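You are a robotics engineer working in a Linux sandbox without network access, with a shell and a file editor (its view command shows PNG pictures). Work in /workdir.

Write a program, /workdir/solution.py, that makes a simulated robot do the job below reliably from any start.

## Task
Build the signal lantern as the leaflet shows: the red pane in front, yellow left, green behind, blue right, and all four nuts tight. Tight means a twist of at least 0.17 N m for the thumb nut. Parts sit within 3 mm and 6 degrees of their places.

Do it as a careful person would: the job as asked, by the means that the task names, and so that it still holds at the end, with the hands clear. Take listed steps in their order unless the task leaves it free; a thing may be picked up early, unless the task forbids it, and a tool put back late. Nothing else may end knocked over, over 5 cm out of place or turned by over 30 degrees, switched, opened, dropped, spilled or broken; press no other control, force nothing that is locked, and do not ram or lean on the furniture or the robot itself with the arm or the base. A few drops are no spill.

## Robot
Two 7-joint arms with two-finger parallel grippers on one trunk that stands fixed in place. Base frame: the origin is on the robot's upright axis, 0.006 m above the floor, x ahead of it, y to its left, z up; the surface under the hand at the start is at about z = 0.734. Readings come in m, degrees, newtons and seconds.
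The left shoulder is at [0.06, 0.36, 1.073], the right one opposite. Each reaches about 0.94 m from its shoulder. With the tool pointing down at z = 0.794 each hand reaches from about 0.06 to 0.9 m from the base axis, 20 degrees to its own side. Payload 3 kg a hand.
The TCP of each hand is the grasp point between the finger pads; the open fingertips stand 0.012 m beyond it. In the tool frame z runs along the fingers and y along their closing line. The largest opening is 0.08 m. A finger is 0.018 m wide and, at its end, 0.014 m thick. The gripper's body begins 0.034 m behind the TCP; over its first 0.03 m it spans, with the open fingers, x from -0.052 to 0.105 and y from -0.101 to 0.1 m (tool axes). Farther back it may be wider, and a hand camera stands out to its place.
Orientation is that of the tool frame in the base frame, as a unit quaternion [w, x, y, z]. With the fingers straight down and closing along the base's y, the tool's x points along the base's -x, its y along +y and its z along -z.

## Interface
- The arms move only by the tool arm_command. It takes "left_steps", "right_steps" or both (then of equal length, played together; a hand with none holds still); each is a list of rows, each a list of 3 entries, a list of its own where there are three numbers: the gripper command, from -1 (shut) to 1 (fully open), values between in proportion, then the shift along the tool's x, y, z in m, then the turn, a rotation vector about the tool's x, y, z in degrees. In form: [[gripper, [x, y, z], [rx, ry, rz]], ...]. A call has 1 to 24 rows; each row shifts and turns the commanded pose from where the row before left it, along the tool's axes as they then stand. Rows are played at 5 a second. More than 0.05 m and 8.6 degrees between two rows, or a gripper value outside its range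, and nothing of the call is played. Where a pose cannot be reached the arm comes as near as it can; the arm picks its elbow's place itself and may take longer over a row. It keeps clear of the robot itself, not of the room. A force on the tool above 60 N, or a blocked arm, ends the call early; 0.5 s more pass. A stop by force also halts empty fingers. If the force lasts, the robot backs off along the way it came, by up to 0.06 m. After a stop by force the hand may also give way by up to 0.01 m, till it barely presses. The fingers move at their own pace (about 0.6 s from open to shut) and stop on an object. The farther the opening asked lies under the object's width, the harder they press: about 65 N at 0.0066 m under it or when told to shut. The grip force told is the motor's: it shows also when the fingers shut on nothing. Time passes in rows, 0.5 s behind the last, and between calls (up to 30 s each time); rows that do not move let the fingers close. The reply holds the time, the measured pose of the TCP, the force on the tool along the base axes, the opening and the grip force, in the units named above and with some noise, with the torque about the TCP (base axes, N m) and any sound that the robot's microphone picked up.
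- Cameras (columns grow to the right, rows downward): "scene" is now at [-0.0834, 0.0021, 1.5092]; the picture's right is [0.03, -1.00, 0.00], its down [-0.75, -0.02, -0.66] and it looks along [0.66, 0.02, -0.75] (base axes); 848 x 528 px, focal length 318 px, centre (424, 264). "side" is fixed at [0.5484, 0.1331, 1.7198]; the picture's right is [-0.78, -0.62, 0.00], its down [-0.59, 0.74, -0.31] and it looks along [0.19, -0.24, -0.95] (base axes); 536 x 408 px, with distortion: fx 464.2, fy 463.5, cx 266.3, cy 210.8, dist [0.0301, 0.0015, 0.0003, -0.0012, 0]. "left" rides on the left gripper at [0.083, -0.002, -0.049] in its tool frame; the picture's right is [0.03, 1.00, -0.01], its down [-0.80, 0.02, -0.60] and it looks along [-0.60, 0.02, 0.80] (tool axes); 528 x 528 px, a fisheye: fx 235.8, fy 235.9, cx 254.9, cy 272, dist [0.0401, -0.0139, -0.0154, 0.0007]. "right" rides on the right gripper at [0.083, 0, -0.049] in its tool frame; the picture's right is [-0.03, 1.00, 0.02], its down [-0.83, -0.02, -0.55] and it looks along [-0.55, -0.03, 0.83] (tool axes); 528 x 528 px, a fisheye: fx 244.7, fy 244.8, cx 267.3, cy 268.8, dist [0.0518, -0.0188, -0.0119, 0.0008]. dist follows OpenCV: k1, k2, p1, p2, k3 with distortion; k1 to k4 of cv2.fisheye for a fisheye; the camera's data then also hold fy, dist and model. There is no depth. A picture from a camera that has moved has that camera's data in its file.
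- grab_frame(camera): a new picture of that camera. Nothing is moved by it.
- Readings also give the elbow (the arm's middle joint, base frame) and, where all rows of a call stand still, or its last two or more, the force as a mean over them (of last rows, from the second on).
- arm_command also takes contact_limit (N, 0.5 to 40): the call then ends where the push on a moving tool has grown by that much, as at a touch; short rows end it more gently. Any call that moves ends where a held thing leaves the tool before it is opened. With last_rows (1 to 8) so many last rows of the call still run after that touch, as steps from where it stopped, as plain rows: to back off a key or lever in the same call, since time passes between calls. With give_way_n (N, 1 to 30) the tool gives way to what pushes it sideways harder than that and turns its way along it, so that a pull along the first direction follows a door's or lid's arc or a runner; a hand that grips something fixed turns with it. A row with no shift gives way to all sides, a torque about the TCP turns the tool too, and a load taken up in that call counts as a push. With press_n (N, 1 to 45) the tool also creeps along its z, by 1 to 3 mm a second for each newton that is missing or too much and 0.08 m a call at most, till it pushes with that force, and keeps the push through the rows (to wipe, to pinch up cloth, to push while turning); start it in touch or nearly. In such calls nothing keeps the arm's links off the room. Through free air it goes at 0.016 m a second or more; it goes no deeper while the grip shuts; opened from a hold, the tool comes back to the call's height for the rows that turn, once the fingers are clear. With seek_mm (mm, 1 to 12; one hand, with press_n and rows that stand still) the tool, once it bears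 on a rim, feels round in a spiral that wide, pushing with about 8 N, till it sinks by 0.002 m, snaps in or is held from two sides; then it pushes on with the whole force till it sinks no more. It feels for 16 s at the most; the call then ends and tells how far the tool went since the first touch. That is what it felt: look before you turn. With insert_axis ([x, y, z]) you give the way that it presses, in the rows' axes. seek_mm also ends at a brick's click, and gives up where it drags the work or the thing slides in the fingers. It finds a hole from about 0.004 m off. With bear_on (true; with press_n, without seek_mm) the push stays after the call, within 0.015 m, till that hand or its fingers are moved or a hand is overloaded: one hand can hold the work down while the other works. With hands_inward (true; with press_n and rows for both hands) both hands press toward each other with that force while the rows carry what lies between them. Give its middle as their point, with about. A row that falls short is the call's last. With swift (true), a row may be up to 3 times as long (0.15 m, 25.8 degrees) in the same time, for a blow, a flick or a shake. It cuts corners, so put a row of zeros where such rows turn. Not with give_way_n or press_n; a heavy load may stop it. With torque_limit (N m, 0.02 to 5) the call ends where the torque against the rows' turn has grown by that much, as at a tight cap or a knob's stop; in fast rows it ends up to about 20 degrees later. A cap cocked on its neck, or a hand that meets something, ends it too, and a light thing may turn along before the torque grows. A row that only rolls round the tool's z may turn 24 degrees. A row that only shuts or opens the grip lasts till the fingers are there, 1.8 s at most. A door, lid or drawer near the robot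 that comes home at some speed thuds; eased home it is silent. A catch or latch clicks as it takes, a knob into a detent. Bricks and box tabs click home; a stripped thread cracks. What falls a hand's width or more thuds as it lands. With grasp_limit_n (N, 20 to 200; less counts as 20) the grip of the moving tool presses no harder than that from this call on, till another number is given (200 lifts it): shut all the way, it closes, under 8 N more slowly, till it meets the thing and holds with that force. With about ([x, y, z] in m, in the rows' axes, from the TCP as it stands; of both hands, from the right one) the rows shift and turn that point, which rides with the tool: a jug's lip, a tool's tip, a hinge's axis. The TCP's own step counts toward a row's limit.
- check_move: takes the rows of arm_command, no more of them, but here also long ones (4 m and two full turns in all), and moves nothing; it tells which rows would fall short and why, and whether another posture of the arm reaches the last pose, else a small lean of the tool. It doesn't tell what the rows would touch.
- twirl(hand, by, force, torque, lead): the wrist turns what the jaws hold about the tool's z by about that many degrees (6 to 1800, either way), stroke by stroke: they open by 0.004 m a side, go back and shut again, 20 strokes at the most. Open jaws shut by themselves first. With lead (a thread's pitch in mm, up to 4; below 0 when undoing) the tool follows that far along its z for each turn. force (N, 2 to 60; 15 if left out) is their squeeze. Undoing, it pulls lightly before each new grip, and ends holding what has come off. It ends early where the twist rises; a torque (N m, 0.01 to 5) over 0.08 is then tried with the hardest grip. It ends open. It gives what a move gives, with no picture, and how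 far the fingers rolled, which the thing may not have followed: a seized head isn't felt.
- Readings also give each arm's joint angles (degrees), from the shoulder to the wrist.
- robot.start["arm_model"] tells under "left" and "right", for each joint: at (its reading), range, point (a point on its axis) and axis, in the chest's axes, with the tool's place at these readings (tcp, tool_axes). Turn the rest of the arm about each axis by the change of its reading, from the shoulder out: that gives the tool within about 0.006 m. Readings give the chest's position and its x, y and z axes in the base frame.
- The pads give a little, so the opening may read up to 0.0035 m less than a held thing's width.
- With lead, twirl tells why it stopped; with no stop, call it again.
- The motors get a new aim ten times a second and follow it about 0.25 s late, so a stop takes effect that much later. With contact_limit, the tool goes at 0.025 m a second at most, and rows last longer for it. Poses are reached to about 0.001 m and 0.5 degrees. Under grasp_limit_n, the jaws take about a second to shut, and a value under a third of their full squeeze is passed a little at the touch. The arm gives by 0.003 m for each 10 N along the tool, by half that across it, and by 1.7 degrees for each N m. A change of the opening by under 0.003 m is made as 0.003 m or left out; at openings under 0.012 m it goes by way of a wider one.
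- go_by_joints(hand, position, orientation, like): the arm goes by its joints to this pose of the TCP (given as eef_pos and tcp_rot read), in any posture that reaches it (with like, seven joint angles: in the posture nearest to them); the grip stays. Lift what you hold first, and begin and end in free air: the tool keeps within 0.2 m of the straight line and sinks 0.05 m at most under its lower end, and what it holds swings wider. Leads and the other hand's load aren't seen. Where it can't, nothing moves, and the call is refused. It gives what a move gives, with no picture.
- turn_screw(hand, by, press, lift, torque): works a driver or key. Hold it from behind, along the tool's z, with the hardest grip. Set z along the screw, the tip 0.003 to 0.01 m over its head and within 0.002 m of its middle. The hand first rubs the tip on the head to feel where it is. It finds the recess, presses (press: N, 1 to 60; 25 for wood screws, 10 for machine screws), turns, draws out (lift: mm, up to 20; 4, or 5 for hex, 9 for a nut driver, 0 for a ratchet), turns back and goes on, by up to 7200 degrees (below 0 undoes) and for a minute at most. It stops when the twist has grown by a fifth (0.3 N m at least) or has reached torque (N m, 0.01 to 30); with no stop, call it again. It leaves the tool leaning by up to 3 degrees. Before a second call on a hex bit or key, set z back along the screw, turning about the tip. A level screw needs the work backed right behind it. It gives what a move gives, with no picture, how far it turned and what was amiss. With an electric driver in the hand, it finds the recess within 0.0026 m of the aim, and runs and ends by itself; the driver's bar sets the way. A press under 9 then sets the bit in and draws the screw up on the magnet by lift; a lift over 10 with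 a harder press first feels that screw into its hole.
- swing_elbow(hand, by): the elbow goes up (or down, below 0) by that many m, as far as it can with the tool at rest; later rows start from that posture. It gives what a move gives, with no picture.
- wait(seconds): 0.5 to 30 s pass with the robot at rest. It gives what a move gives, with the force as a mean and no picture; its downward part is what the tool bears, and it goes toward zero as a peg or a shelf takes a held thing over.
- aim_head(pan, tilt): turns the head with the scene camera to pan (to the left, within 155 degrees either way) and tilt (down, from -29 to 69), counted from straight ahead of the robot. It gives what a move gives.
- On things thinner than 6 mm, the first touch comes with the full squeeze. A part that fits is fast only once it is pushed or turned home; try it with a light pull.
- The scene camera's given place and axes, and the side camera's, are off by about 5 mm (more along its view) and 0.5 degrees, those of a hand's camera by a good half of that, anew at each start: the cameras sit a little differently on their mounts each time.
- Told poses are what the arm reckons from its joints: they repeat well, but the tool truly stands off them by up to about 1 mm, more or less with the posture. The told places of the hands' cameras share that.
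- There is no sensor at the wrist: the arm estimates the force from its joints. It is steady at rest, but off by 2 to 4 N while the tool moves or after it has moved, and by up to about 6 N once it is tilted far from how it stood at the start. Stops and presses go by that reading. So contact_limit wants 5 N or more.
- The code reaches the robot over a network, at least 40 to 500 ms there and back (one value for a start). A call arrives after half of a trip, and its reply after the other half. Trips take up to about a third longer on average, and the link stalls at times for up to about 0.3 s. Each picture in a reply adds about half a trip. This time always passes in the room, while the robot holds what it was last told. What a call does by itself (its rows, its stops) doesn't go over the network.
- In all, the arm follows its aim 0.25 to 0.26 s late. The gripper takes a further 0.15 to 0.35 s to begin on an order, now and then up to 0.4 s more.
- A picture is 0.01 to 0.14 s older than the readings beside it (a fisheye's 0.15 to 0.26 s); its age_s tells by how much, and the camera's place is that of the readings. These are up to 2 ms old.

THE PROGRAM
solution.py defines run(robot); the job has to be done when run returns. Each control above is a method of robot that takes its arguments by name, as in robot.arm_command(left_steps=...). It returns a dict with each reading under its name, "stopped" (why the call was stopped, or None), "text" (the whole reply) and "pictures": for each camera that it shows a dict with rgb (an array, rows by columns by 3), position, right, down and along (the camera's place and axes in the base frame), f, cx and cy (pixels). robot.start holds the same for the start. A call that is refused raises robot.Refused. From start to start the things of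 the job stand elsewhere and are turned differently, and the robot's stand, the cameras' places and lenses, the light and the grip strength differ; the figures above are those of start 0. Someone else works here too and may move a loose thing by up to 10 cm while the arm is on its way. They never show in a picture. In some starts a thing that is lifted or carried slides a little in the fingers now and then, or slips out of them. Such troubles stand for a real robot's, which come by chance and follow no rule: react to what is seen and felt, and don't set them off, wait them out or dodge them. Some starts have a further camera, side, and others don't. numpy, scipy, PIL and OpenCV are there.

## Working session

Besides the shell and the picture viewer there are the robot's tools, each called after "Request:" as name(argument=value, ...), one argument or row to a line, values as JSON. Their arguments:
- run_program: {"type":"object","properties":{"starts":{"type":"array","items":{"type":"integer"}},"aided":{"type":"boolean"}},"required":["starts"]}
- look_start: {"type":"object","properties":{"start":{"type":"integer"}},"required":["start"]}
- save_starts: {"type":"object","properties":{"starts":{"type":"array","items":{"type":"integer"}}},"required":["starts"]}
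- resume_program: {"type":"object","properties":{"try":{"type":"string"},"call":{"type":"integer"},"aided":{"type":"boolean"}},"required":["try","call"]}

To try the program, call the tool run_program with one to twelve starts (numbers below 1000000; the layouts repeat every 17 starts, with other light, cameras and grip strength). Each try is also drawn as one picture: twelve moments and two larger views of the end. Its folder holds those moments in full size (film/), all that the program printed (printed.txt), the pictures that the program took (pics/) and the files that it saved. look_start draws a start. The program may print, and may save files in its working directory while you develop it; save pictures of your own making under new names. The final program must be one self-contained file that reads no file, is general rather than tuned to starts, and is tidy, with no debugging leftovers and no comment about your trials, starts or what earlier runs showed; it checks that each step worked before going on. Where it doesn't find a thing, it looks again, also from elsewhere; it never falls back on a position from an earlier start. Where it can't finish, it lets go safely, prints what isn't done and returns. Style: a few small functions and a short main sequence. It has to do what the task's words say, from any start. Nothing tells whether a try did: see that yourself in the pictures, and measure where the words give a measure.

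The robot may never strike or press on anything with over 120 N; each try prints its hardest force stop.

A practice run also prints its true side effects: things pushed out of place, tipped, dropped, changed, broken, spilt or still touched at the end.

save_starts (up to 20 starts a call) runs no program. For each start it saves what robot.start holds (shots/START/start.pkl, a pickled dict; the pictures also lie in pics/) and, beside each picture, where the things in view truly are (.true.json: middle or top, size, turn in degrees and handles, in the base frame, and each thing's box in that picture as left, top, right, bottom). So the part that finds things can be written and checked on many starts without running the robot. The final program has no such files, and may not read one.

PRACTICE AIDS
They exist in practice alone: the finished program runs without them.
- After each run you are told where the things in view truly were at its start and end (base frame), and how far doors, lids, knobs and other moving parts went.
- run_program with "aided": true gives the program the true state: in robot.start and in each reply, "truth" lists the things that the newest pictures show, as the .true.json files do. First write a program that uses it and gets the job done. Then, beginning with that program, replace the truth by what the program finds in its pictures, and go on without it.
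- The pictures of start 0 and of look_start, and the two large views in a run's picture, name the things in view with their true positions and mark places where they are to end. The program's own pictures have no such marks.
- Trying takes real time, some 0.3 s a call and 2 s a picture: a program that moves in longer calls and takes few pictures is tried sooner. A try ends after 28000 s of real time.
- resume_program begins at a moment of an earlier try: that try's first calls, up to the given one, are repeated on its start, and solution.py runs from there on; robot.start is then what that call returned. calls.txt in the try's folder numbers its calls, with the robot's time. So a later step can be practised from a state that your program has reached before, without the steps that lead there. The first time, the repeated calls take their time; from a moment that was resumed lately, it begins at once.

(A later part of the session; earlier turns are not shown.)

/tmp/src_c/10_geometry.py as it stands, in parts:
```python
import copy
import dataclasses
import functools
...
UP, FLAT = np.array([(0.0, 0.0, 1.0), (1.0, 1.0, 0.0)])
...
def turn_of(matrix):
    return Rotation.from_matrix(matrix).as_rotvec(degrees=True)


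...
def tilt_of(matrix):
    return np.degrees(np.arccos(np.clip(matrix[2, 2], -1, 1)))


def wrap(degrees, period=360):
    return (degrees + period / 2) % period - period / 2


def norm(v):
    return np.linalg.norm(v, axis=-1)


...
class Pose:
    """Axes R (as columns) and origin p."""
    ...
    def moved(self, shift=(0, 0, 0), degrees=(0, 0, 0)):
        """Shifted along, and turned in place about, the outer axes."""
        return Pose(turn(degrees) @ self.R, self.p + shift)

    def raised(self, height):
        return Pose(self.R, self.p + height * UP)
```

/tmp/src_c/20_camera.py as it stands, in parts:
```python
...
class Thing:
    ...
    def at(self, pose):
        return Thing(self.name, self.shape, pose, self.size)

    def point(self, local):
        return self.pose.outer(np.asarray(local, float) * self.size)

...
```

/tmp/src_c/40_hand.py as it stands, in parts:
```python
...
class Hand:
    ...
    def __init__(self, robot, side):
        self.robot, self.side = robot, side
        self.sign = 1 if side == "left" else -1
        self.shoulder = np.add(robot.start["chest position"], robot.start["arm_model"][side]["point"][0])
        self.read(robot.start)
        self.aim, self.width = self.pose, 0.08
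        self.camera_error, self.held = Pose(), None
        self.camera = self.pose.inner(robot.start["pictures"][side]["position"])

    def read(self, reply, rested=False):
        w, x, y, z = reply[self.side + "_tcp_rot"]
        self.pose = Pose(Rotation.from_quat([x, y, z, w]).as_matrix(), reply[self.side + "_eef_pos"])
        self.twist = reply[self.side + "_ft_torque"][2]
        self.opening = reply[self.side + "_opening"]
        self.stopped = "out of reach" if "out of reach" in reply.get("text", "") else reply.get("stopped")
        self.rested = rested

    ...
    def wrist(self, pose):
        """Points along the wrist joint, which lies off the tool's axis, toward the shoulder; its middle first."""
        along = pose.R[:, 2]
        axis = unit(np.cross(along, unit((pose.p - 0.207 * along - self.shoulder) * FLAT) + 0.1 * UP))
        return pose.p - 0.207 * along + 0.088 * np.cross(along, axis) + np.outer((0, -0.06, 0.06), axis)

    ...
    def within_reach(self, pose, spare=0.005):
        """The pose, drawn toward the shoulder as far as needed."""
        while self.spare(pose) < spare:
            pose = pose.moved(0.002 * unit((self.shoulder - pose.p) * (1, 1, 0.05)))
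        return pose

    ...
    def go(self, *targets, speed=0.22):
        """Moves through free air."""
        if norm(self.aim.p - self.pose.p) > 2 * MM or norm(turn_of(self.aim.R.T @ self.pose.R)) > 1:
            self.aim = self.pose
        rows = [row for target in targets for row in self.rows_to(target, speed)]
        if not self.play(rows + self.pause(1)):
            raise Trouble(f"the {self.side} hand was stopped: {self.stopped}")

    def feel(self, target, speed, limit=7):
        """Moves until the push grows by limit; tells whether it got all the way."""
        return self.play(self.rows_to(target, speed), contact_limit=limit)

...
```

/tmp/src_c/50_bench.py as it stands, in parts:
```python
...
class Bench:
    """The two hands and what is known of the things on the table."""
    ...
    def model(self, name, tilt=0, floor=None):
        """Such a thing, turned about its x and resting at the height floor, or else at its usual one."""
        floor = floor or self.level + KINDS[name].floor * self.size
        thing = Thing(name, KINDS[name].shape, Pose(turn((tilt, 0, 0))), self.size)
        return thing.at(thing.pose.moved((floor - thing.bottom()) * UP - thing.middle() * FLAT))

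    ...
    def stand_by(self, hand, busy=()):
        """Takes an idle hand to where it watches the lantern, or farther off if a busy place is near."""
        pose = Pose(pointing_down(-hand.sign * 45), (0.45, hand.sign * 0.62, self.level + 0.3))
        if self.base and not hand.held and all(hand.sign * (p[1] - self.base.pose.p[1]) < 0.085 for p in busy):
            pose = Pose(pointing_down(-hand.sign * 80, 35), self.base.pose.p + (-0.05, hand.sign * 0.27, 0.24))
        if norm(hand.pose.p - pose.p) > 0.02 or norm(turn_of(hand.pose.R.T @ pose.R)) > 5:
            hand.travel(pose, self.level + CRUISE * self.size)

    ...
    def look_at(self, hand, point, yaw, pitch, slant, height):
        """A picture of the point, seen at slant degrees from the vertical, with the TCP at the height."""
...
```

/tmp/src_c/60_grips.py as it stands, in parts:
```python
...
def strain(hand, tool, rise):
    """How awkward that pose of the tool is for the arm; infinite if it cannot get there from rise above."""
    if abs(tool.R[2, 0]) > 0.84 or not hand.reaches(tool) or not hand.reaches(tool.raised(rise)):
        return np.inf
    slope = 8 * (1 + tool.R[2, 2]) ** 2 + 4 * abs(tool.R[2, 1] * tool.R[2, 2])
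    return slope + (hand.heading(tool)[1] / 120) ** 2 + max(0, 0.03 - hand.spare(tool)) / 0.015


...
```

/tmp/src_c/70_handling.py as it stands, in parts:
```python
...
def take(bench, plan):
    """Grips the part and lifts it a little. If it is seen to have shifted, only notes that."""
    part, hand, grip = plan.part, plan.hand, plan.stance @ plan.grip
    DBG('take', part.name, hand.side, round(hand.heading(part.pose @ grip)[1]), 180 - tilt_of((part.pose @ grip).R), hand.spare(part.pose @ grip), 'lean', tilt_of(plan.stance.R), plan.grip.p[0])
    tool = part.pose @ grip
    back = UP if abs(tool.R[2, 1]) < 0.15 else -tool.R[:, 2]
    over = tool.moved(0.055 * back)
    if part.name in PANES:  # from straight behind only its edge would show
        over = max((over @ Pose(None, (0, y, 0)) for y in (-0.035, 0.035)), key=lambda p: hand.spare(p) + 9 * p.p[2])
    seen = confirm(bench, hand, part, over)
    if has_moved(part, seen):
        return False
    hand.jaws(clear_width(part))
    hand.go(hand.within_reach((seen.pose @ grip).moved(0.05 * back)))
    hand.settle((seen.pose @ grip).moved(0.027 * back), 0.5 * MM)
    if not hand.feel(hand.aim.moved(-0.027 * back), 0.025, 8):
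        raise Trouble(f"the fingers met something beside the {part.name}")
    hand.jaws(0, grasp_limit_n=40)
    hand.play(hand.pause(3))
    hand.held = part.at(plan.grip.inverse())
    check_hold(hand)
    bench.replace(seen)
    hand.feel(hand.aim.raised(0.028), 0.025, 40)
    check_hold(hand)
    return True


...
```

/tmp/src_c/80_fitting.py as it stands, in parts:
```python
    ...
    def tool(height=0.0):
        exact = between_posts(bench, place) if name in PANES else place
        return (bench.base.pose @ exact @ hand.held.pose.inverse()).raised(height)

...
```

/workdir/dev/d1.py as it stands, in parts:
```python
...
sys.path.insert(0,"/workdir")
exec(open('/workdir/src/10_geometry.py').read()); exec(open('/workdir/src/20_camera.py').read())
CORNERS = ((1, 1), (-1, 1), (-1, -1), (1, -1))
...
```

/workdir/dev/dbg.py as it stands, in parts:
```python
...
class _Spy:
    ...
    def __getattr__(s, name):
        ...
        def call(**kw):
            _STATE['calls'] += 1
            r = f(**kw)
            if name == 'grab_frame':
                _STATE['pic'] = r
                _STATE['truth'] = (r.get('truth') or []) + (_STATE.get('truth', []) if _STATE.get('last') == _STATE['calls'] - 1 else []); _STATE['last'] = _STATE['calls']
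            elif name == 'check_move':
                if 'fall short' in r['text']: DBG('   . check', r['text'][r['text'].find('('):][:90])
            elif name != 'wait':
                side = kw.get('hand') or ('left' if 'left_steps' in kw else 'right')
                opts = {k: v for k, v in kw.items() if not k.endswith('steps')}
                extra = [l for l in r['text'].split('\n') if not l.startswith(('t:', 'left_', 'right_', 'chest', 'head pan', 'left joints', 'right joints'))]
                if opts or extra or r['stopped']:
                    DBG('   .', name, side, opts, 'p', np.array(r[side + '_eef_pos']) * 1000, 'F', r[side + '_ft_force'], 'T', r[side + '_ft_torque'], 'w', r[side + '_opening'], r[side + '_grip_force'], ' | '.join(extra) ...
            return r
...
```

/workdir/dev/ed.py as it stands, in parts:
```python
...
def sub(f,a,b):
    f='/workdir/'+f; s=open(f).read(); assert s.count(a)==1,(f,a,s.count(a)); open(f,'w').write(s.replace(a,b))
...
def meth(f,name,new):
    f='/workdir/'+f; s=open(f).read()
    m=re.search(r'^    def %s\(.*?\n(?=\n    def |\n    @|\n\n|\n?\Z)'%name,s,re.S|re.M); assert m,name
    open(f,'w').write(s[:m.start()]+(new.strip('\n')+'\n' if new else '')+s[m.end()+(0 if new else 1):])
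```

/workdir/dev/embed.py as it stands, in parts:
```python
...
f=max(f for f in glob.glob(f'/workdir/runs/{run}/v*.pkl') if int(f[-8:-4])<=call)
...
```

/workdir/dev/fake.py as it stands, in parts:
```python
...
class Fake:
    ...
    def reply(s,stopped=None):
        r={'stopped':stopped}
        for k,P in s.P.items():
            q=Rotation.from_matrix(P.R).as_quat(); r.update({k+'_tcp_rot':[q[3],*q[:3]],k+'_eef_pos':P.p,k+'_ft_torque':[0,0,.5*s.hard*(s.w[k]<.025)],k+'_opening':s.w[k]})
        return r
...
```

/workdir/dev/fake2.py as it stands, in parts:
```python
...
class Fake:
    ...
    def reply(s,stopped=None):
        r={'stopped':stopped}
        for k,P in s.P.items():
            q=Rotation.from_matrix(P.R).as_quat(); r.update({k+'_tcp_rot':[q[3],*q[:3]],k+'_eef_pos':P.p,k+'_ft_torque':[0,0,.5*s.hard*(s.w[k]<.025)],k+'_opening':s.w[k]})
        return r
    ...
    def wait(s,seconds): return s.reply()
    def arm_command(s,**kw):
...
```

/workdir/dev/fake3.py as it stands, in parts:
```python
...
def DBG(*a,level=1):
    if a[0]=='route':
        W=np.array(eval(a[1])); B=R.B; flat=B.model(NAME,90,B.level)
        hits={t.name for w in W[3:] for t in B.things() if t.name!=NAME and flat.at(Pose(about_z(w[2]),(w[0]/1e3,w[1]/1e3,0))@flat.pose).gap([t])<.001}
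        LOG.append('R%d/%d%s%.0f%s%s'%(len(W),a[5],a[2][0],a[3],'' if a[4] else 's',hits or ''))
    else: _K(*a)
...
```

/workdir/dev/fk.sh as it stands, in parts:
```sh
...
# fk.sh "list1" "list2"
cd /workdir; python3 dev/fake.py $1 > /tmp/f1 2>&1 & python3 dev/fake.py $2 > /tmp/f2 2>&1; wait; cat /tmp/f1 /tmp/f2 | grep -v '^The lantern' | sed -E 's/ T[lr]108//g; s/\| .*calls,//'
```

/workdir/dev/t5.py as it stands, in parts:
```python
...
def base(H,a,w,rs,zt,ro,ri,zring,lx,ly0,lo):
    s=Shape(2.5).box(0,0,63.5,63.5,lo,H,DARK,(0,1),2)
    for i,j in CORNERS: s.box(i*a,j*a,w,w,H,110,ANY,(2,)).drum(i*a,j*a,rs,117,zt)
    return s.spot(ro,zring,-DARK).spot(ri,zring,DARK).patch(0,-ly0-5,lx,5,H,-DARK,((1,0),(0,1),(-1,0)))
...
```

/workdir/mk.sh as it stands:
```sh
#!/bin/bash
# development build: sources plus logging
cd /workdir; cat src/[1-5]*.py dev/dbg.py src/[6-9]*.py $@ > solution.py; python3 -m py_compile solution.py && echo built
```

```bash
cd /workdir && ls runs/028_start349/film && cat rs.sh && cat dev/x4.py && python3 - <<'EOF'
import cv2,glob,numpy as np
fs=sorted(glob.glob('/workdir/runs/028_start349/film/*'))
print([ (f[-20:],cv2.imread(f).shape) for f in fs])
EOF
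```

```text
00_0s.png
01_54s.png
02_139s.png
03_219s.png
04_337s.png
05_515s.png
06_717s.png
07_949s.png
08_1168s.png
09_1451s.png
10_1787s.png
11_2189s.png
#!/bin/bash
cd /workdir; python3 dev/embed.py $1 $2 > /tmp/embed.py; ./mk.sh /tmp/embed.py $3
def run(robot):
    bench = RESTORE(robot); done = []; missing = bench.missing
    bench.missing = lambda n: 0 if n in done else missing(n)
    for hand in bench.hands: hand.width = 0.08
    look_again(bench, 0)
    for name in NAMES:
        t0 = time.time()
        try:
            hand = persist(bench, fetch, bench, name)
            goal = choose_goal(bench, hand, bench.goals(name)) @ hand.held.pose.inverse()
            bench.bring(hand, goal.raised(0.14)); bench.stand_by(bench.other(hand)); sight(bench, hand)
            print('RECOVERED', name, _STATE['calls'], TRUTH(hand.load()), '%.0fs' % (time.time() - t0))
            bench.bring(hand, Pose(pointing_down(0), (0.15, hand.sign * 0.8, bench.level + 0.25))); hand.held = None; hand.jaws(0.08)
        except Trouble as t:
            print('FAILED', name, t); withdraw(bench)
        done.append(name)
[('rt349/film/00_0s.png', (400, 640, 3)), ('t349/film/01_54s.png', (400, 640, 3)), ('349/film/02_139s.png', (400, 640, 3)), ('349/film/03_219s.png', (400, 640, 3)), ('349/film/04_337s.png', (400, 640, 3)), ('349/film/05_515s.png', (400, 640, 3)), ('349/film/06_717s.png', (400, 640, 3)), ('349/film/07_949s.png', (400, 640, 3)), ('49/film/08_1168s.png', (400, 640, 3)), ('49/film/09_1451s.png', (400, 640, 3)), ('49/film/10_1787s.png', (400, 640, 3)), ('49/film/11_2189s.png', (400, 640, 3))]
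```

```bash
cd /workdir && cat > solution.py <<'EOF'
import numpy as np
def show(r):
    print({k:np.round(r[k],3).tolist() for k in ('left_eef_pos','left_tcp_rot','left_joint angles','left_elbow','left_ft_force','left_ft_torque')}, r.get('stopped'))
def run(robot):
    show(robot.start)
    print(robot.start['arm_model']['left']['range'] if 'arm_model' in robot.start else '')
    g=robot.start['left_opening']/.04-1
    r=robot.arm_command(left_steps=[[g,[0,0,.005],[0,0,0]]]*6,contact_limit=8); show(r); print(r['text'])
    robot.grab_frame(camera='scene'); robot.grab_frame(camera='right'); robot.grab_frame(camera='left')
    try: robot.grab_frame(camera='side')
    except Exception as e: print(e)
EOF
```

```text
(no output)
```

Request:
resume_program(
  try="028_start349",
  call=1000,
)

```text
start 349: the program ran to its end; ended at 1791 s after 5 calls; force stops 0; side effects: the hand isn't clear of lantern nut1; picture: runs/029_start349/film.png
truly, at the start (base frame, m): lantern base middle [0.541, 0.041, 0.81], turned -112.0 degrees; lantern candle middle [0.732, 0.075, 0.77], turned -8.0 degrees; corner post middle [0.794, 0.342, 0.802], turned -78.0 degrees; corner post middle [0.799, 0.286, 0.802], turned -172.0 degrees; corner post middle [0.805, 0.23, 0.802], turned 96.0 degrees; corner post middle [0.81, 0.174, 0.802], turned -78.0 degrees; blue pane middle [0.803, -0.12, 0.801], turned 93.0 degrees; red pane middle [0.81, -0.238, 0.801], turned 93.0 degrees; green pane middle [0.749, -0.242, 0.801], turned 93.0 degrees; yellow pane middle [0.742, -0.123, 0.801], turned 93.0 degrees; lantern roof middle [0.611, -0.204, 0.78], turned 97.0 degrees; thumb nut middle [0.618, 0.224, 0.75], turned 40.0 degrees; thumb nut middle [0.602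, 0.172, 0.75], turned -87.0 degrees; thumb nut middle [0.682, 0.279, 0.75], turned -2.0 degrees; thumb nut middle [0.573, 0.372, 0.75], turned -60.0 degrees; post rack middle [0.802, 0.258, 0.754], turned -84.0 degrees
truly, at the end (base frame, m): lantern base middle [0.546, 0.038, 0.81], turned -123.0 degrees; corner post middle [0.531, 0.109, 0.812], turned -123.0 degrees; corner post middle [0.617, 0.053, 0.812], turned 149.0 degrees; corner post middle [0.56, -0.033, 0.812], turned 56.0 degrees; corner post middle [0.475, 0.023, 0.812], turned -125.0 degrees; blue pane middle [0.518, -0.005, 0.811], turned 147.0 degrees; green pane middle [0.589, 0.01, 0.811], turned 57.0 degrees; yellow pane middle [0.575, 0.081, 0.811], turned 147.0 degrees; lantern roof middle [0.547, 0.038, 0.904], turned 57.0 degrees; thumb nut middle [0.531, 0.109, 0.876], turned -136.0 degrees; thumb nut middle [0.602, 0.172, 0.75], turned -87.0 degrees; thumb nut middle [0.617, 0.053, 0.876], turned -106.0 degrees; thumb nut middle [0.561, -0.032, 0.876], turned 108.0 degrees; post rack middle [0.802, 0.258, 0.754], turned -84.0 degrees; pane rack middle [0.776, -0.181, 0.755], turned -87.0 degrees
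{'left_eef_pos': [0.601, 0.175, 0.785], 'left_tcp_rot': [-0.001, 0.708, 0.706, -0.001], 'left_joint angles': [-102.4, -58.4, 120.0, 115.7, 68.7, 52.4, -112.2], 'left_elbow': [0.192, 0.091, 1.203], 'left_ft_force': [1.4, 0.2, 1.9], 'left_ft_torque': [-0.14, 0.01, 0.03]} None
[[-164.0, 164.0], [-99.0, 99.0], [-164.0, 164.0], [6.0, 174.0], [-164.0, 164.0], [-33.0, 179.0], [-209.0, 119.0]]
{'left_eef_pos': [0.607, 0.174, 0.779], 'left_tcp_rot': [0.009, 0.705, 0.71, -0.003], 'left_joint angles': [-103.8, -59.0, 121.1, 114.7, 70.2, 51.8, -112.7], 'left_elbow': [0.199, 0.093, 1.199], 'left_ft_force': [1.3, -1.1, 3.2], 'left_ft_torque': [0.02, -0.11, 0.0]} stopped in row 5 (left hand): the arm was blocked (forearm on something outside); the commanded pose is now the measured one
t: 1790.7
left_eef_pos: [0.6066, 0.1741, 0.779]
left_tcp_rot: [0.009, 0.705, 0.71, -0.003]
left_ft_force: [1.3, -1.1, 3.2]
left_ft_torque: [0.02, -0.11, 0.0]
left_opening: 0.0396
left_grip_force: 0.1
left_joint angles: [-103.8, -59.0, 121.1, 114.7, 70.2, 51.8, -112.7]
left_elbow: [0.1989, 0.0931, 1.199]
right_eef_pos: [0.4932, -0.2297, 0.9814]
right_tcp_rot: [0.23, -0.613, 0.731, 0.193]
right_ft_force: [0.0, 1.1, 0.3]
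right_ft_torque: [0.07, -0.08, -0.1]
right_opening: 0.0799
right_grip_force: 0.1
right_joint angles: [-95.6, 49.6, 97.9, 151.2, -29.6, 31.7, -53.0]
right_elbow: [0.1191, -0.5998, 1.2859]
left joints allow a turn about the tool's z of: [120.0, -230.0]
the left forearm leant on something, up to 82 N
chest position: [-0.0003, 0.0002, 1.0732]
chest axes: [[1.0, -0.0001, 0.0004], [0.0001, 1.0, -0.0002], [-0.0004, 0.0002, 1.0]]
head pan, tilt: [-0.1, 46.6]
hardest press of base, trunk or arm so far: 81 N
stops so far: 3
stopped in row 5 (left hand): the arm was blocked (forearm on something outside); the commanded pose is now the measured one
```

```bash
cd /workdir && cat > solution.py <<'EOF'
import numpy as np
def swivel(r,s):
    from scipy.spatial.transform import Rotation
    w,x,y,z=r[s+'_tcp_rot']; R=Rotation.from_quat([x,y,z,w]).as_matrix()
    sh=np.array([.06,.36 if s=='left' else -.36,1.073]); wr=np.array(r[s+'_eef_pos'])-.207*R[:,2]-sh; a=wr/np.linalg.norm(wr)
    e=np.array(r[s+'_elbow'])-sh; side=np.cross([0,0,1],a); side/=np.linalg.norm(side); up=np.cross(a,side)
    return round(np.degrees(np.arctan2(e@side,e@up)))
def show(r,s='left'):
    print(r['t'],s,[np.round(r[s+k],3).tolist() for k in ('_eef_pos','_joint angles','_elbow','_ft_force')], swivel(r,s), r.get('stopped'))
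def run(robot):
    show(robot.start); show(robot.start,'right')
    g=robot.start['left_opening']/.04-1
    r=robot.arm_command(left_steps=[[g,[0,0,-.04],[0,0,0]]]*5); show(r)
    for s in ('left','right'):
        for k in range(2):
            r=robot.swing_elbow(hand=s,by=0.3); show(r,s); print([l for l in r['text'].split('\n') if not l.startswith(('left_','right_','chest'))])
    r=robot.arm_command(left_steps=[[g,[0,0,.04],[0,0,0]]]*4); show(r)
    r=robot.arm_command(left_steps=[[g,[0,0,-.04],[0,0,0]]]*4); show(r)
    for k in range(3):
        r=robot.arm_command(left_steps=[[g,[0,0,0],[0,0,-8]]]*24); show(r)
        r=robot.arm_command(left_steps=[[g,[0,0,0],[0,0,8]]]*24); show(r)
    r=robot.arm_command(left_steps=[[g,[0,0,0],[0,0,8]]]*10); show(r)
    r=robot.arm_command(left_steps=[[g,[0,0,0],[0,0,-8]]]*10); show(r)
    r=robot.arm_command(left_steps=[[g,[0,0,0],[0,0,0]]]*20); show(r)
    r=robot.swing_elbow(hand='left',by=0.3); show(r)
    print(robot.start['arm_model'])
EOF
```

```text
(no output)
```

Request:
resume_program(
  try="028_start349",
  call=1000,
)

```text
start 349: the program ran to its end; ended at 1844 s after 17 calls; force stops 0; side effects: none; picture: runs/030_start349/film.png
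truly, at the start (base frame, m): lantern base middle [0.541, 0.041, 0.81], turned -112.0 degrees; lantern candle middle [0.732, 0.075, 0.77], turned -8.0 degrees; corner post middle [0.794, 0.342, 0.802], turned -78.0 degrees; corner post middle [0.799, 0.286, 0.802], turned -172.0 degrees; corner post middle [0.805, 0.23, 0.802], turned 96.0 degrees; corner post middle [0.81, 0.174, 0.802], turned -78.0 degrees; blue pane middle [0.803, -0.12, 0.801], turned 93.0 degrees; red pane middle [0.81, -0.238, 0.801], turned 93.0 degrees; green pane middle [0.749, -0.242, 0.801], turned 93.0 degrees; yellow pane middle [0.742, -0.123, 0.801], turned 93.0 degrees; lantern roof middle [0.611, -0.204, 0.78], turned 97.0 degrees; thumb nut middle [0.618, 0.224, 0.75], turned 40.0 degrees; thumb nut middle [0.602, 0.172, 0.75], turned -87.0 degrees; thumb nut middle [0.682, 0.279, 0.75], turned -2.0 degrees; thumb nut middle [0.573, 0.372, 0.75], turned -60.0 degrees; post rack middle [0.802, 0.258, 0.754], turned -84.0 degrees
truly, at the end (base frame, m): lantern base middle [0.545, 0.039, 0.81], turned -123.0 degrees; corner post middle [0.53, 0.11, 0.812], turned -123.0 degrees; corner post middle [0.616, 0.054, 0.812], turned 149.0 degrees; corner post middle [0.559, -0.032, 0.812], turned 56.0 degrees; corner post middle [0.474, 0.024, 0.812], turned -125.0 degrees; blue pane middle [0.517, -0.004, 0.811], turned 147.0 degrees; red pane middle [0.503, 0.067, 0.811], turned 57.0 degrees; green pane middle [0.588, 0.011, 0.811], turned 57.0 degrees; yellow pane middle [0.573, 0.082, 0.811], turned 147.0 degrees; lantern roof middle [0.546, 0.039, 0.904], turned 57.0 degrees; thumb nut middle [0.53, 0.11, 0.876], turned -136.0 degrees; thumb nut middle [0.602, 0.172, 0.75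], turned -87.0 degrees; thumb nut middle [0.615, 0.054, 0.876], turned -106.0 degrees; thumb nut middle [0.56, -0.032, 0.876], turned 108.0 degrees; post rack middle [0.802, 0.258, 0.754], turned -84.0 degrees; pane rack middle [0.776, -0.181, 0.755], turned -87.0 degrees
8, 42.1, 62.5, 92.9], [0.141, 0.156, 1.315], [1.6, -0.2, -0.3]] -39 None
1821.8 left [[0.602, 0.174, 0.985], [-114.7, -14.5, 131.7, 118.9, 13.4, 52.3, -80.5], [0.171, 0.266, 1.365], [1.8, -1.2, 2.1]] -12 None
1827.2 left [[0.602, 0.175, 0.985], [-90.2, -36.9, 101.1, 116.9, 41.7, 62.4, 93.4], [0.142, 0.158, 1.316], [-0.3, 1.5, 1.4]] -38 None
1832.7 left [[0.602, 0.174, 0.986], [-113.6, -14.6, 130.6, 119.1, 14.0, 52.1, -80.9], [0.17, 0.264, 1.365], [1.2, -0.2, 1.3]] -12 None
1835.3 left [[0.602, 0.175, 0.985], [-122.7, -12.4, 140.3, 119.3, 10.1, 51.4, -158.3], [0.175, 0.279, 1.368], [1.6, -0.1, 1.4]] -9 None
1837.9 left [[0.602, 0.174, 0.986], [-109.9, -16.0, 126.6, 118.9, 16.1, 52.5, -81.9], [0.168, 0.256, 1.363], [0.1, -1.2, -0.5]] -14 None
1842.5 left [[0.602, 0.174, 0.985], [-110.0, -16.0, 126.6, 118.9, 16.0, 52.5, -82.1], [0.168, 0.256, 1.363], [1.2, -0.4, -0.2]] -14 None
1843.8 left [[0.602, 0.174, 0.985], [-127.9, -11.8, 145.7, 119.2, 8.3, 51.3, -76.8], [0.177, 0.285, 1.368], [1.9, 0.5, 0.4]] -7 None
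{'left': {'at': [6.54, -12.82, 7.04, 140.51, 2.06, 52.19, 12.34], 'range': [[-164.0, 164.0], [-99.0, 99.0], [-164.0, 164.0], [6.0, 174.0], [-164.0, 164.0], [-33.0, 179.0], [-209.0, 119.0]], 'point': [[0.06, 0.36, 0.0], [0.06, 0.36, 0.0], [-0.0097, 0.368, 0.3081], [0.0685, 0.3489, 0.3263], [0.4139, 0.2712, 0.1563], [0.4139, 0.2712, 0.1563], [0.5, 0.2526, 0.0494]], 'axis': [[0.0, 0.0, -1.0], [0.114, 0.9935, 0.0], [0.2205, -0.0253, -0.9751], [0.2318, 0.9724, 0.0272], [-0.7727, 0.1671, 0.6124], [0.2104, 0.9776, -0.0013], [-0.0006, 0.0014, 1.0]], 'slides': [False, False, False, False, False, False, False], 'tcp': [0.5001, 0.2524, -0.0506], 'tool_axes': [[-1.0, -0.0034, -0.0006], [-0.0034, 1.0, -0.0014], [0.0006, -0.0014, -1.0]]}, 'right': {'at': [15.34, -9.78, 5.46, 126.31, 1.04, 63.4, 20.24], 'range': [[-164.0, 164.0], [-99.0, 99.0], [-164.0, 164.0], [6.0, 174.0], [-164.0, 164.0], [-33.0, 179.0], [-209.0, 119.0]], 'point': [[0.06, -0.36, 0.0], [0.06, -0.36, 0.0], [0.0082, -0.3742, 0.3114], [0.0842, -0.3452, 0.3254], [0.4405, -0.2122, 0.2273], [0.4405, -0.2122, 0.2273], [0.5231, -0.1817, 0.1204]], 'axis': [[0.0, 0.0, 1.0], [-0.2645, 0.9644, 0.0], [-0.1638, -0.0449, 0.9855], [-0.3537, 0.9352, -0.0161], [0.839, 0.3096, -0.4474], [-0.3461, 0.9382, 0.0001], [0.0003, 0.0002, -1.0]], 'slides': [False, False, False, False, False, False, False], 'tcp': [0.5231, -0.1817, 0.0204], 'tool_axes': [[-1.0, -0.0002, -0.0003], [-0.0002, 1.0, 0.0002], [0.0003, 0.0002, -1.0]]}}
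```

```bash
cd /workdir && head -18 runs/030_start349/printed.txt | cut -c1-330
```

```text
1789.2 left [[0.601, 0.175, 0.785], [-102.4, -58.4, 120.0, 115.7, 68.7, 52.4, -112.2], [0.192, 0.091, 1.203], [1.4, 0.2, 1.9]] -53 None
1789.2 right [[0.494, -0.23, 0.981], [-95.5, 49.6, 97.9, 151.2, -29.6, 31.7, -53.0], [0.119, -0.6, 1.286], [-0.2, 2.1, 0.5]] -50 None
1791.0 left [[0.602, 0.174, 0.986], [-88.7, -45.3, 96.4, 115.8, 49.9, 67.9, -103.7], [0.137, 0.127, 1.289], [1.1, -0.4, -0.6]] -47 None
1792.7 left [[0.602, 0.175, 0.986], [-110.6, -15.8, 127.3, 118.8, 15.7, 52.8, -81.7], [0.169, 0.258, 1.363], [1.1, 1.7, -0.3]] -13 None
['t: 1792.7', 'left hand out of reach, approached as far as the arm can: row 1', 'head pan, tilt: [-0.1, 46.6]', 'hardest press of base, trunk or arm so far: 67 N', 'stops so far: 2']
1794.0 left [[0.602, 0.175, 0.985], [-127.8, -11.9, 145.5, 119.1, 8.6, 51.7, -76.8], [0.177, 0.285, 1.368], [1.5, -1.4, 0.9]] -7 None
['t: 1794.0', 'left hand out of reach, approached as far as the arm can: row 1', 'head pan, tilt: [-0.1, 46.6]', 'hardest press of base, trunk or arm so far: 67 N', 'stops so far: 2']
1796.1 right [[0.494, -0.23, 0.981], [-121.2, 17.1, 130.6, 150.5, 37.1, 34.2, -100.5], [0.092, -0.428, 1.391], [1.8, 2.4, -0.3]] -13 None
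['t: 1796.1', 'right hand out of reach, approached as far as the arm can: row 1', 'head pan, tilt: [-0.1, 46.6]', 'hardest press of base, trunk or arm so far: 67 N', 'stops so far: 2']
1797.4 right [[0.494, -0.23, 0.981], [-138.1, 13.0, 147.5, 149.6, 45.0, 37.9, -106.0], [0.087, -0.395, 1.397], [0.5, 1.4, 1.3]] -6 None
['t: 1797.4', 'right hand out of reach, approached as far as the arm can: row 1', 'head pan, tilt: [-0.1, 46.6]', 'hardest press of base, trunk or arm so far: 67 N', 'stops so far: 2']
1798.8 left [[0.601, 0.175, 0.826], [-124.7, -33.0, 144.3, 120.5, 32.3, 36.5, -92.5], [0.23, 0.2, 1.302], [0.5, 0.0, 1.8]] -22 None
1800.2 left [[0.601, 0.174, 0.985], [-113.0, -15.0, 129.9, 118.9, 14.5, 52.6, -80.9], [0.17, 0.262, 1.364], [2.8, 0.2, -0.3]] -12 None
1805.6 left [[0.601, 0.174, 0.985], [-90.2, -37.4, 101.0, 116.7, 42.0, 62.7, 93.3], [0.142, 0.156, 1.315], [0.5, 1.2, 2.2]] -39 None
1811.0 left [[0.602, 0.174, 0.985], [-113.4, -15.0, 130.3, 118.8, 14.3, 52.6, -80.9], [0.171, 0.263, 1.364], [2.6, -0.4, 0.1]] -12 None
1816.4 left [[0.602, 0.175, 0.985], [-90.1, -37.3, 100.8, 116.8, 42.1, 62.5, 92.9], [0.141, 0.156, 1.315], [1.6, -0.2, -0.3]] -39 None
1821.8 left [[0.602, 0.174, 0.985], [-114.7, -14.5, 131.7, 118.9, 13.4, 52.3, -80.5], [0.171, 0.266, 1.365], [1.8, -1.2, 2.1]] -12 None
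1827.2 left [[0.602, 0.175, 0.985], [-90.2, -36.9, 101.1, 116.9, 41.7, 62.4, 93.4], [0.142, 0.158, 1.316], [-0.3, 1.5, 1.4]] -38 None
```

```bash
cd /workdir && cat > /tmp/e2.py <<'EOF'
exec(open('/workdir/dev/ed.py').read())
sub('src/10_geometry.py','import copy\n','import contextlib\nimport copy\n')
sub('src/40_hand.py','''        self.opening = reply[self.side + "_opening"]
''','''        self.opening, self.joints = reply[self.side + "_opening"], reply[self.side + "_joint angles"]
''')
sub('src/40_hand.py','''        self.camera_error, self.held = Pose(), None
''','''        self.camera_error, self.held = Pose(), None
        self.blocked = []  # poses that the tool could not be lowered to
''')
meth('src/40_hand.py','heading','''
    def bearing(self, pose):
        return np.degrees(np.arctan2(*(pose.p - self.shoulder)[1::-1]))

    def heading(self, pose):
        """The tool's yaw, counted so that it lies nearest to the middle of the last joint's range."""
        middle, R = self.bearing(pose) - self.sign * 45, pose.R
        offset = wrap(np.degrees(np.arctan2(-R[0, 1] - R[1, 0], R[1, 1] - R[0, 0])) - middle)
        return middle + offset, offset
''')
meth('src/40_hand.py','travel','''
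    def is_wound(self):
        """Whether the upper arm has crept round its own axis, which lets the forearm sink toward the work."""
        return abs(self.joints[2]) > 20

    def unwind(self):
        """Comes to the same pose again, with the elbow on top."""
        like = [-self.sign * self.bearing(self.aim), 0, 0, self.joints[3], 0, self.joints[5],
                self.sign * self.heading(self.aim)[1] - 45]
        quaternion = np.roll(Rotation.from_matrix(self.aim.R).as_quat(), 1)
        with contextlib.suppress(self.robot.Refused):
            self.read(self.robot.go_by_joints(hand=self.side, position=self.aim.p.tolist(),
                                              orientation=quaternion.tolist(), like=list(map(float, like))))

    def travel(self, target, height):
        """Up to the height, across, and down to the target."""
        ends = [self.within_reach(pose.raised(max(height - pose.p[2], 0))) for pose in (self.aim, target)]
        self.go(*ends, target, speed=0.13 if self.held else 0.22)
''')
EOF
python3 /tmp/e2.py && cat > dev/x5.py <<'EOF'
def swivel(r,s):
    w,x,y,z=r[s+'_tcp_rot']; R=Rotation.from_quat([x,y,z,w]).as_matrix()
    sh=np.array([.06,.36 if s=='left' else -.36,1.073]); wr=np.array(r[s+'_eef_pos'])-.207*R[:,2]-sh; a=wr/np.linalg.norm(wr)
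    e=np.array(r[s+'_elbow'])-sh; side=np.cross([0,0,1],a); side/=np.linalg.norm(side); up=np.cross(a,side)
    return round(np.degrees(np.arctan2(e@side,e@up)))
def run(robot):
    def show(h,tag):
        r=robot.wait(seconds=.5); s=h.side
        print(tag,r['t'],s[0],(np.array(r[s+'_eef_pos'])-h.aim.p).round(4)*1000,np.round(r[s+'_joint angles']).astype(int),r[s+'_ft_force'],'sw',swivel(r,s))
    robot.start.setdefault('pictures',{})
    for s in ('left','right'): robot.start['pictures'][s]=robot.grab_frame(camera=s)['pictures'][s]
    b=Bench(robot); b.level=.743; b.base=b.model('base'); b.base=b.base.at(b.base.pose.moved((.545,.039,0)))
    for h in b.hands:
        h.go(h.aim.raised(1.0-h.aim.p[2])); show(h,'before'); h.unwind(); show(h,'after'); h.go(h.aim.raised(.01)); show(h,'moved')
    for h in b.hands:
        for x,y in ((0.61, 0.12), (0.56, 0.31)):
            b.look=lambda h:None
            b.look_at(h, np.array([x, h.sign * y, b.level]), 0, -12, 0, 0.3); show(h,'over')
        for yaw in (30,120):
            b.look_at(h, b.base.point(80 * UP), -h.sign * yaw, 0, 35, 0.25); show(h,'rev')
        h.unwind(); show(h,'unw')
        b.stand_by(h); show(h,'watch'); h.unwind(); show(h,'unw')
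        b.stand_by(h,[h.shoulder]); show(h,'far'); h.unwind(); show(h,'unw')
EOF
./mk.sh dev/x5.py
```

```text
built
```

Request:
resume_program(
  try="028_start349",
  call=1000,
)

```text
start 349: the program ran to its end; ended at 1880 s after 52 calls; force stops 0; side effects: none; picture: runs/031_start349/film.png
truly, at the start (base frame, m): lantern base middle [0.541, 0.041, 0.81], turned -112.0 degrees; lantern candle middle [0.732, 0.075, 0.77], turned -8.0 degrees; corner post middle [0.794, 0.342, 0.802], turned -78.0 degrees; corner post middle [0.799, 0.286, 0.802], turned -172.0 degrees; corner post middle [0.805, 0.23, 0.802], turned 96.0 degrees; corner post middle [0.81, 0.174, 0.802], turned -78.0 degrees; blue pane middle [0.803, -0.12, 0.801], turned 93.0 degrees; red pane middle [0.81, -0.238, 0.801], turned 93.0 degrees; green pane middle [0.749, -0.242, 0.801], turned 93.0 degrees; yellow pane middle [0.742, -0.123, 0.801], turned 93.0 degrees; lantern roof middle [0.611, -0.204, 0.78], turned 97.0 degrees; thumb nut middle [0.618, 0.224, 0.75], turned 40.0 degrees; thumb nut middle [0.602, 0.172, 0.75], turned -87.0 degrees; thumb nut middle [0.682, 0.279, 0.75], turned -2.0 degrees; thumb nut middle [0.573, 0.372, 0.75], turned -60.0 degrees; post rack middle [0.802, 0.258, 0.754], turned -84.0 degrees
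truly, at the end (base frame, m): lantern base middle [0.545, 0.039, 0.81], turned -123.0 degrees; corner post middle [0.53, 0.11, 0.812], turned -123.0 degrees; corner post middle [0.616, 0.054, 0.812], turned 149.0 degrees; corner post middle [0.559, -0.032, 0.812], turned 56.0 degrees; corner post middle [0.474, 0.024, 0.812], turned -125.0 degrees; blue pane middle [0.517, -0.004, 0.811], turned 147.0 degrees; red pane middle [0.503, 0.067, 0.811], turned 57.0 degrees; green pane middle [0.588, 0.011, 0.811], turned 57.0 degrees; yellow pane middle [0.573, 0.082, 0.811], turned 147.0 degrees; lantern roof middle [0.546, 0.039, 0.904], turned 57.0 degrees; thumb nut middle [0.53, 0.11, 0.876], turned -136.0 degrees; thumb nut middle [0.602, 0.172, 0.75], turned -87.0 degrees; thumb nut middle [0.615, 0.054, 0.876], turned -106.0 degrees; thumb nut middle [0.56, -0.032, 0.876], turned 108.0 degrees; post rack middle [0.802, 0.258, 0.754], turned -84.0 degrees
before 1792.5 l [ 0.1 -0.2  0.5] [ -88  -44   95  115   48   69 -103] [0.9, 0.0, 0.2] sw -47
after 1797.4 l [ 0.3  0.1 -0.2] [ 16   8   2 119   0  53 -71] [0.5, -0.4, 1.9] sw 0
moved 1799.5 l [ 0.2 -0.1  0. ] [ 16   8   2 118   0  54 -71] [2.6, -0.7, 0.2] sw 0
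before 1801.6 r [-0.2  0.  -0.2] [-97  51 101 151 -29  34 -52] [0.4, 1.0, 0.3] sw -51
after 1808.0 r [-0.2  0.3 -0.2] [  42  -16  -33  150   41   39 -102] [0.9, 2.2, 0.5] sw -9
moved 1810.1 r [-0.3 -0.1 -0.1] [  41  -17  -32  149   39   40 -100] [1.4, 0.4, -0.2] sw -10
over 1816.4 l [-0.7 -0.3  0.2] [23 31 -4 78  6 83 18] [1.0, 0.1, 0.9] sw -2
over 1819.7 l [-0.4 -0.2 -0.4] [ 14  13 -10 104   3  75   4] [0.5, -0.3, 1.3] sw -2
rev 1823.5 l [-0.6  0.1 -0.3] [ 29   0   6 131   0  49   4] [3.0, 0.2, 0.0] sw 0
rev 1828.0 l [-0.5  0.1 -0.7] [ 21  10   6 118  -2  52 -92] [-0.5, -1.4, 0.9] sw 1
unw 1830.0 l [0.4 0.2 0.2] [ 26  10   1 118   0  52 -93] [0.8, -1.7, 1.1] sw 0
watch 1834.1 l [ 0.3  0.  -0.6] [  11  -11  -14  148   46   48 -116] [1.1, 1.4, -0.4] sw 2
unw 1836.6 l [ 0.1 -0.3  0.2] [  34  -14  -36  149   39   44 -111] [1.3, 1.0, -0.5] sw 8
far 1840.8 l [ 0.2 -0.2  0.2] [ -1 -14 -32 136  -8  56 -72] [1.1, -0.3, 0.2] sw 8
unw 1843.6 l [ 0.3  0.3 -0.2] [-32 -12  -1 136   0  56 -78] [2.0, -1.7, 1.8] sw 0
over 1852.1 r [ 0.1 -0.   0.2] [ 33  31 -18  78  13  84  14] [1.2, 0.7, 1.3] sw 10
over 1855.5 r [-0.3  0.1  0.5] [ 29  14 -26 104   7  76   0] [1.7, 1.7, 1.1] sw 7
rev 1859.4 r [-0.2  0.3  0.1] [ 47   7  -6 122   1  51  10] [1.1, 1.2, 1.6] sw 1
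rev 1863.9 r [-0.3  0.1 -0.1] [ 36  17  -3 108   1  55 -88] [1.5, 1.3, 0.7] sw 1
unw 1866.0 r [-0.3  0.  -0.1] [ 33  17   0 108   0  55 -87] [1.0, 0.9, 2.5] sw 0
watch 1870.1 r [-0.2 -0.6  0.1] [  18  -11   -9  148   51   42 -110] [1.5, 2.5, 2.4] sw -1
unw 1872.6 r [ 0.2  0.1 -0.2] [  41  -13  -32  149   45   38 -106] [1.6, 1.4, 0.3] sw -6
far 1876.8 r [-0.3 -0.1  0.2] [ -1 -14 -31 136  -9  56 -72] [0.9, 2.0, 1.9] sw -8
unw 1879.6 r [-0.1 -0.1  0.1] [-31 -12  -2 136  -1  55 -78] [1.2, 0.8, 2.0] sw -1
```

```bash
cd /workdir && cat > /tmp/e3.py <<'EOF'
exec(open('/workdir/dev/ed.py').read())
meth('src/40_hand.py','is_wound','')
meth('src/40_hand.py','bearing','''
    def bearing(self, point):
        return np.degrees(np.arctan2(*(point - self.shoulder)[1::-1]))
''')
sub('src/40_hand.py','self.bearing(pose) - self.sign','self.bearing(pose.p) - self.sign')
meth('src/40_hand.py','unwind','''
    def unwind(self):
        """Comes to the same pose again with the elbow on top; it creeps round till the forearm meets the work."""
        like = [-self.sign * self.bearing(self.wrist(self.aim)[0]), 0, 0, self.joints[3], 0, self.joints[5],
                self.sign * self.heading(self.aim)[1] - 45]
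        quaternion = np.roll(Rotation.from_matrix(self.aim.R).as_quat(), 1)
        DBG('unwind', self.side, self.joints, self.aim.p)
        with contextlib.suppress(self.robot.Refused):
            self.read(self.robot.go_by_joints(hand=self.side, position=self.aim.p.tolist(),
                                              orientation=quaternion.tolist(), like=list(map(float, like))))
        DBG('     ->', self.joints)
''')
meth('src/40_hand.py','travel','''
    def travel(self, target, height):
        """Up to the height, across, and down to the target."""
        ends = [self.within_reach(pose.raised(max(height - pose.p[2], 0))) for pose in (self.aim, target)]
        if self.held:
            return self.go(*ends, target, speed=0.13)
        self.go(*ends)
        if abs(self.joints[2]) > 25 and tilt_of(target.R) > 135:
            self.unwind()
        self.go(target)
''')
sub('src/60_grips.py','''    slope = 8 * (1 + tool.R[2, 2]) ** 2 + 4 * abs(tool.R[2, 1] * tool.R[2, 2])
    return slope + (hand''','''    slope = 8 * (1 + tool.R[2, 2]) ** 2 + 4 * abs(tool.R[2, 1] * tool.R[2, 2])
    failures = sum(norm(pose.p - tool.p) < 0.02 and norm(turn_of(pose.R.T @ tool.R)) < 30 for pose in hand.blocked)
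    return slope + 2 * failures + (hand''')
sub('src/70_handling.py','''    if not hand.feel(hand.aim.moved(-0.027 * back), 0.025, 8):
''','''    if not hand.feel(hand.aim.moved(-0.027 * back), 0.025, 8):
        hand.blocked.append(tool)
''')
sub('dev/fake.py',"k+'_opening':s.w[k]})","k+'_opening':s.w[k],k+'_joint angles':[0]*7})")
sub('dev/dbg.py',"r[side + '_grip_force'],","r[side + '_grip_force'], 'j3', r[side + '_joint angles'][2],")
EOF
python3 /tmp/e3.py && grep -n "_opening" dev/fake3.py | head -3; python3 dev/final.py; ./mk.sh
```

```text
1749 lines; long: []
built
```

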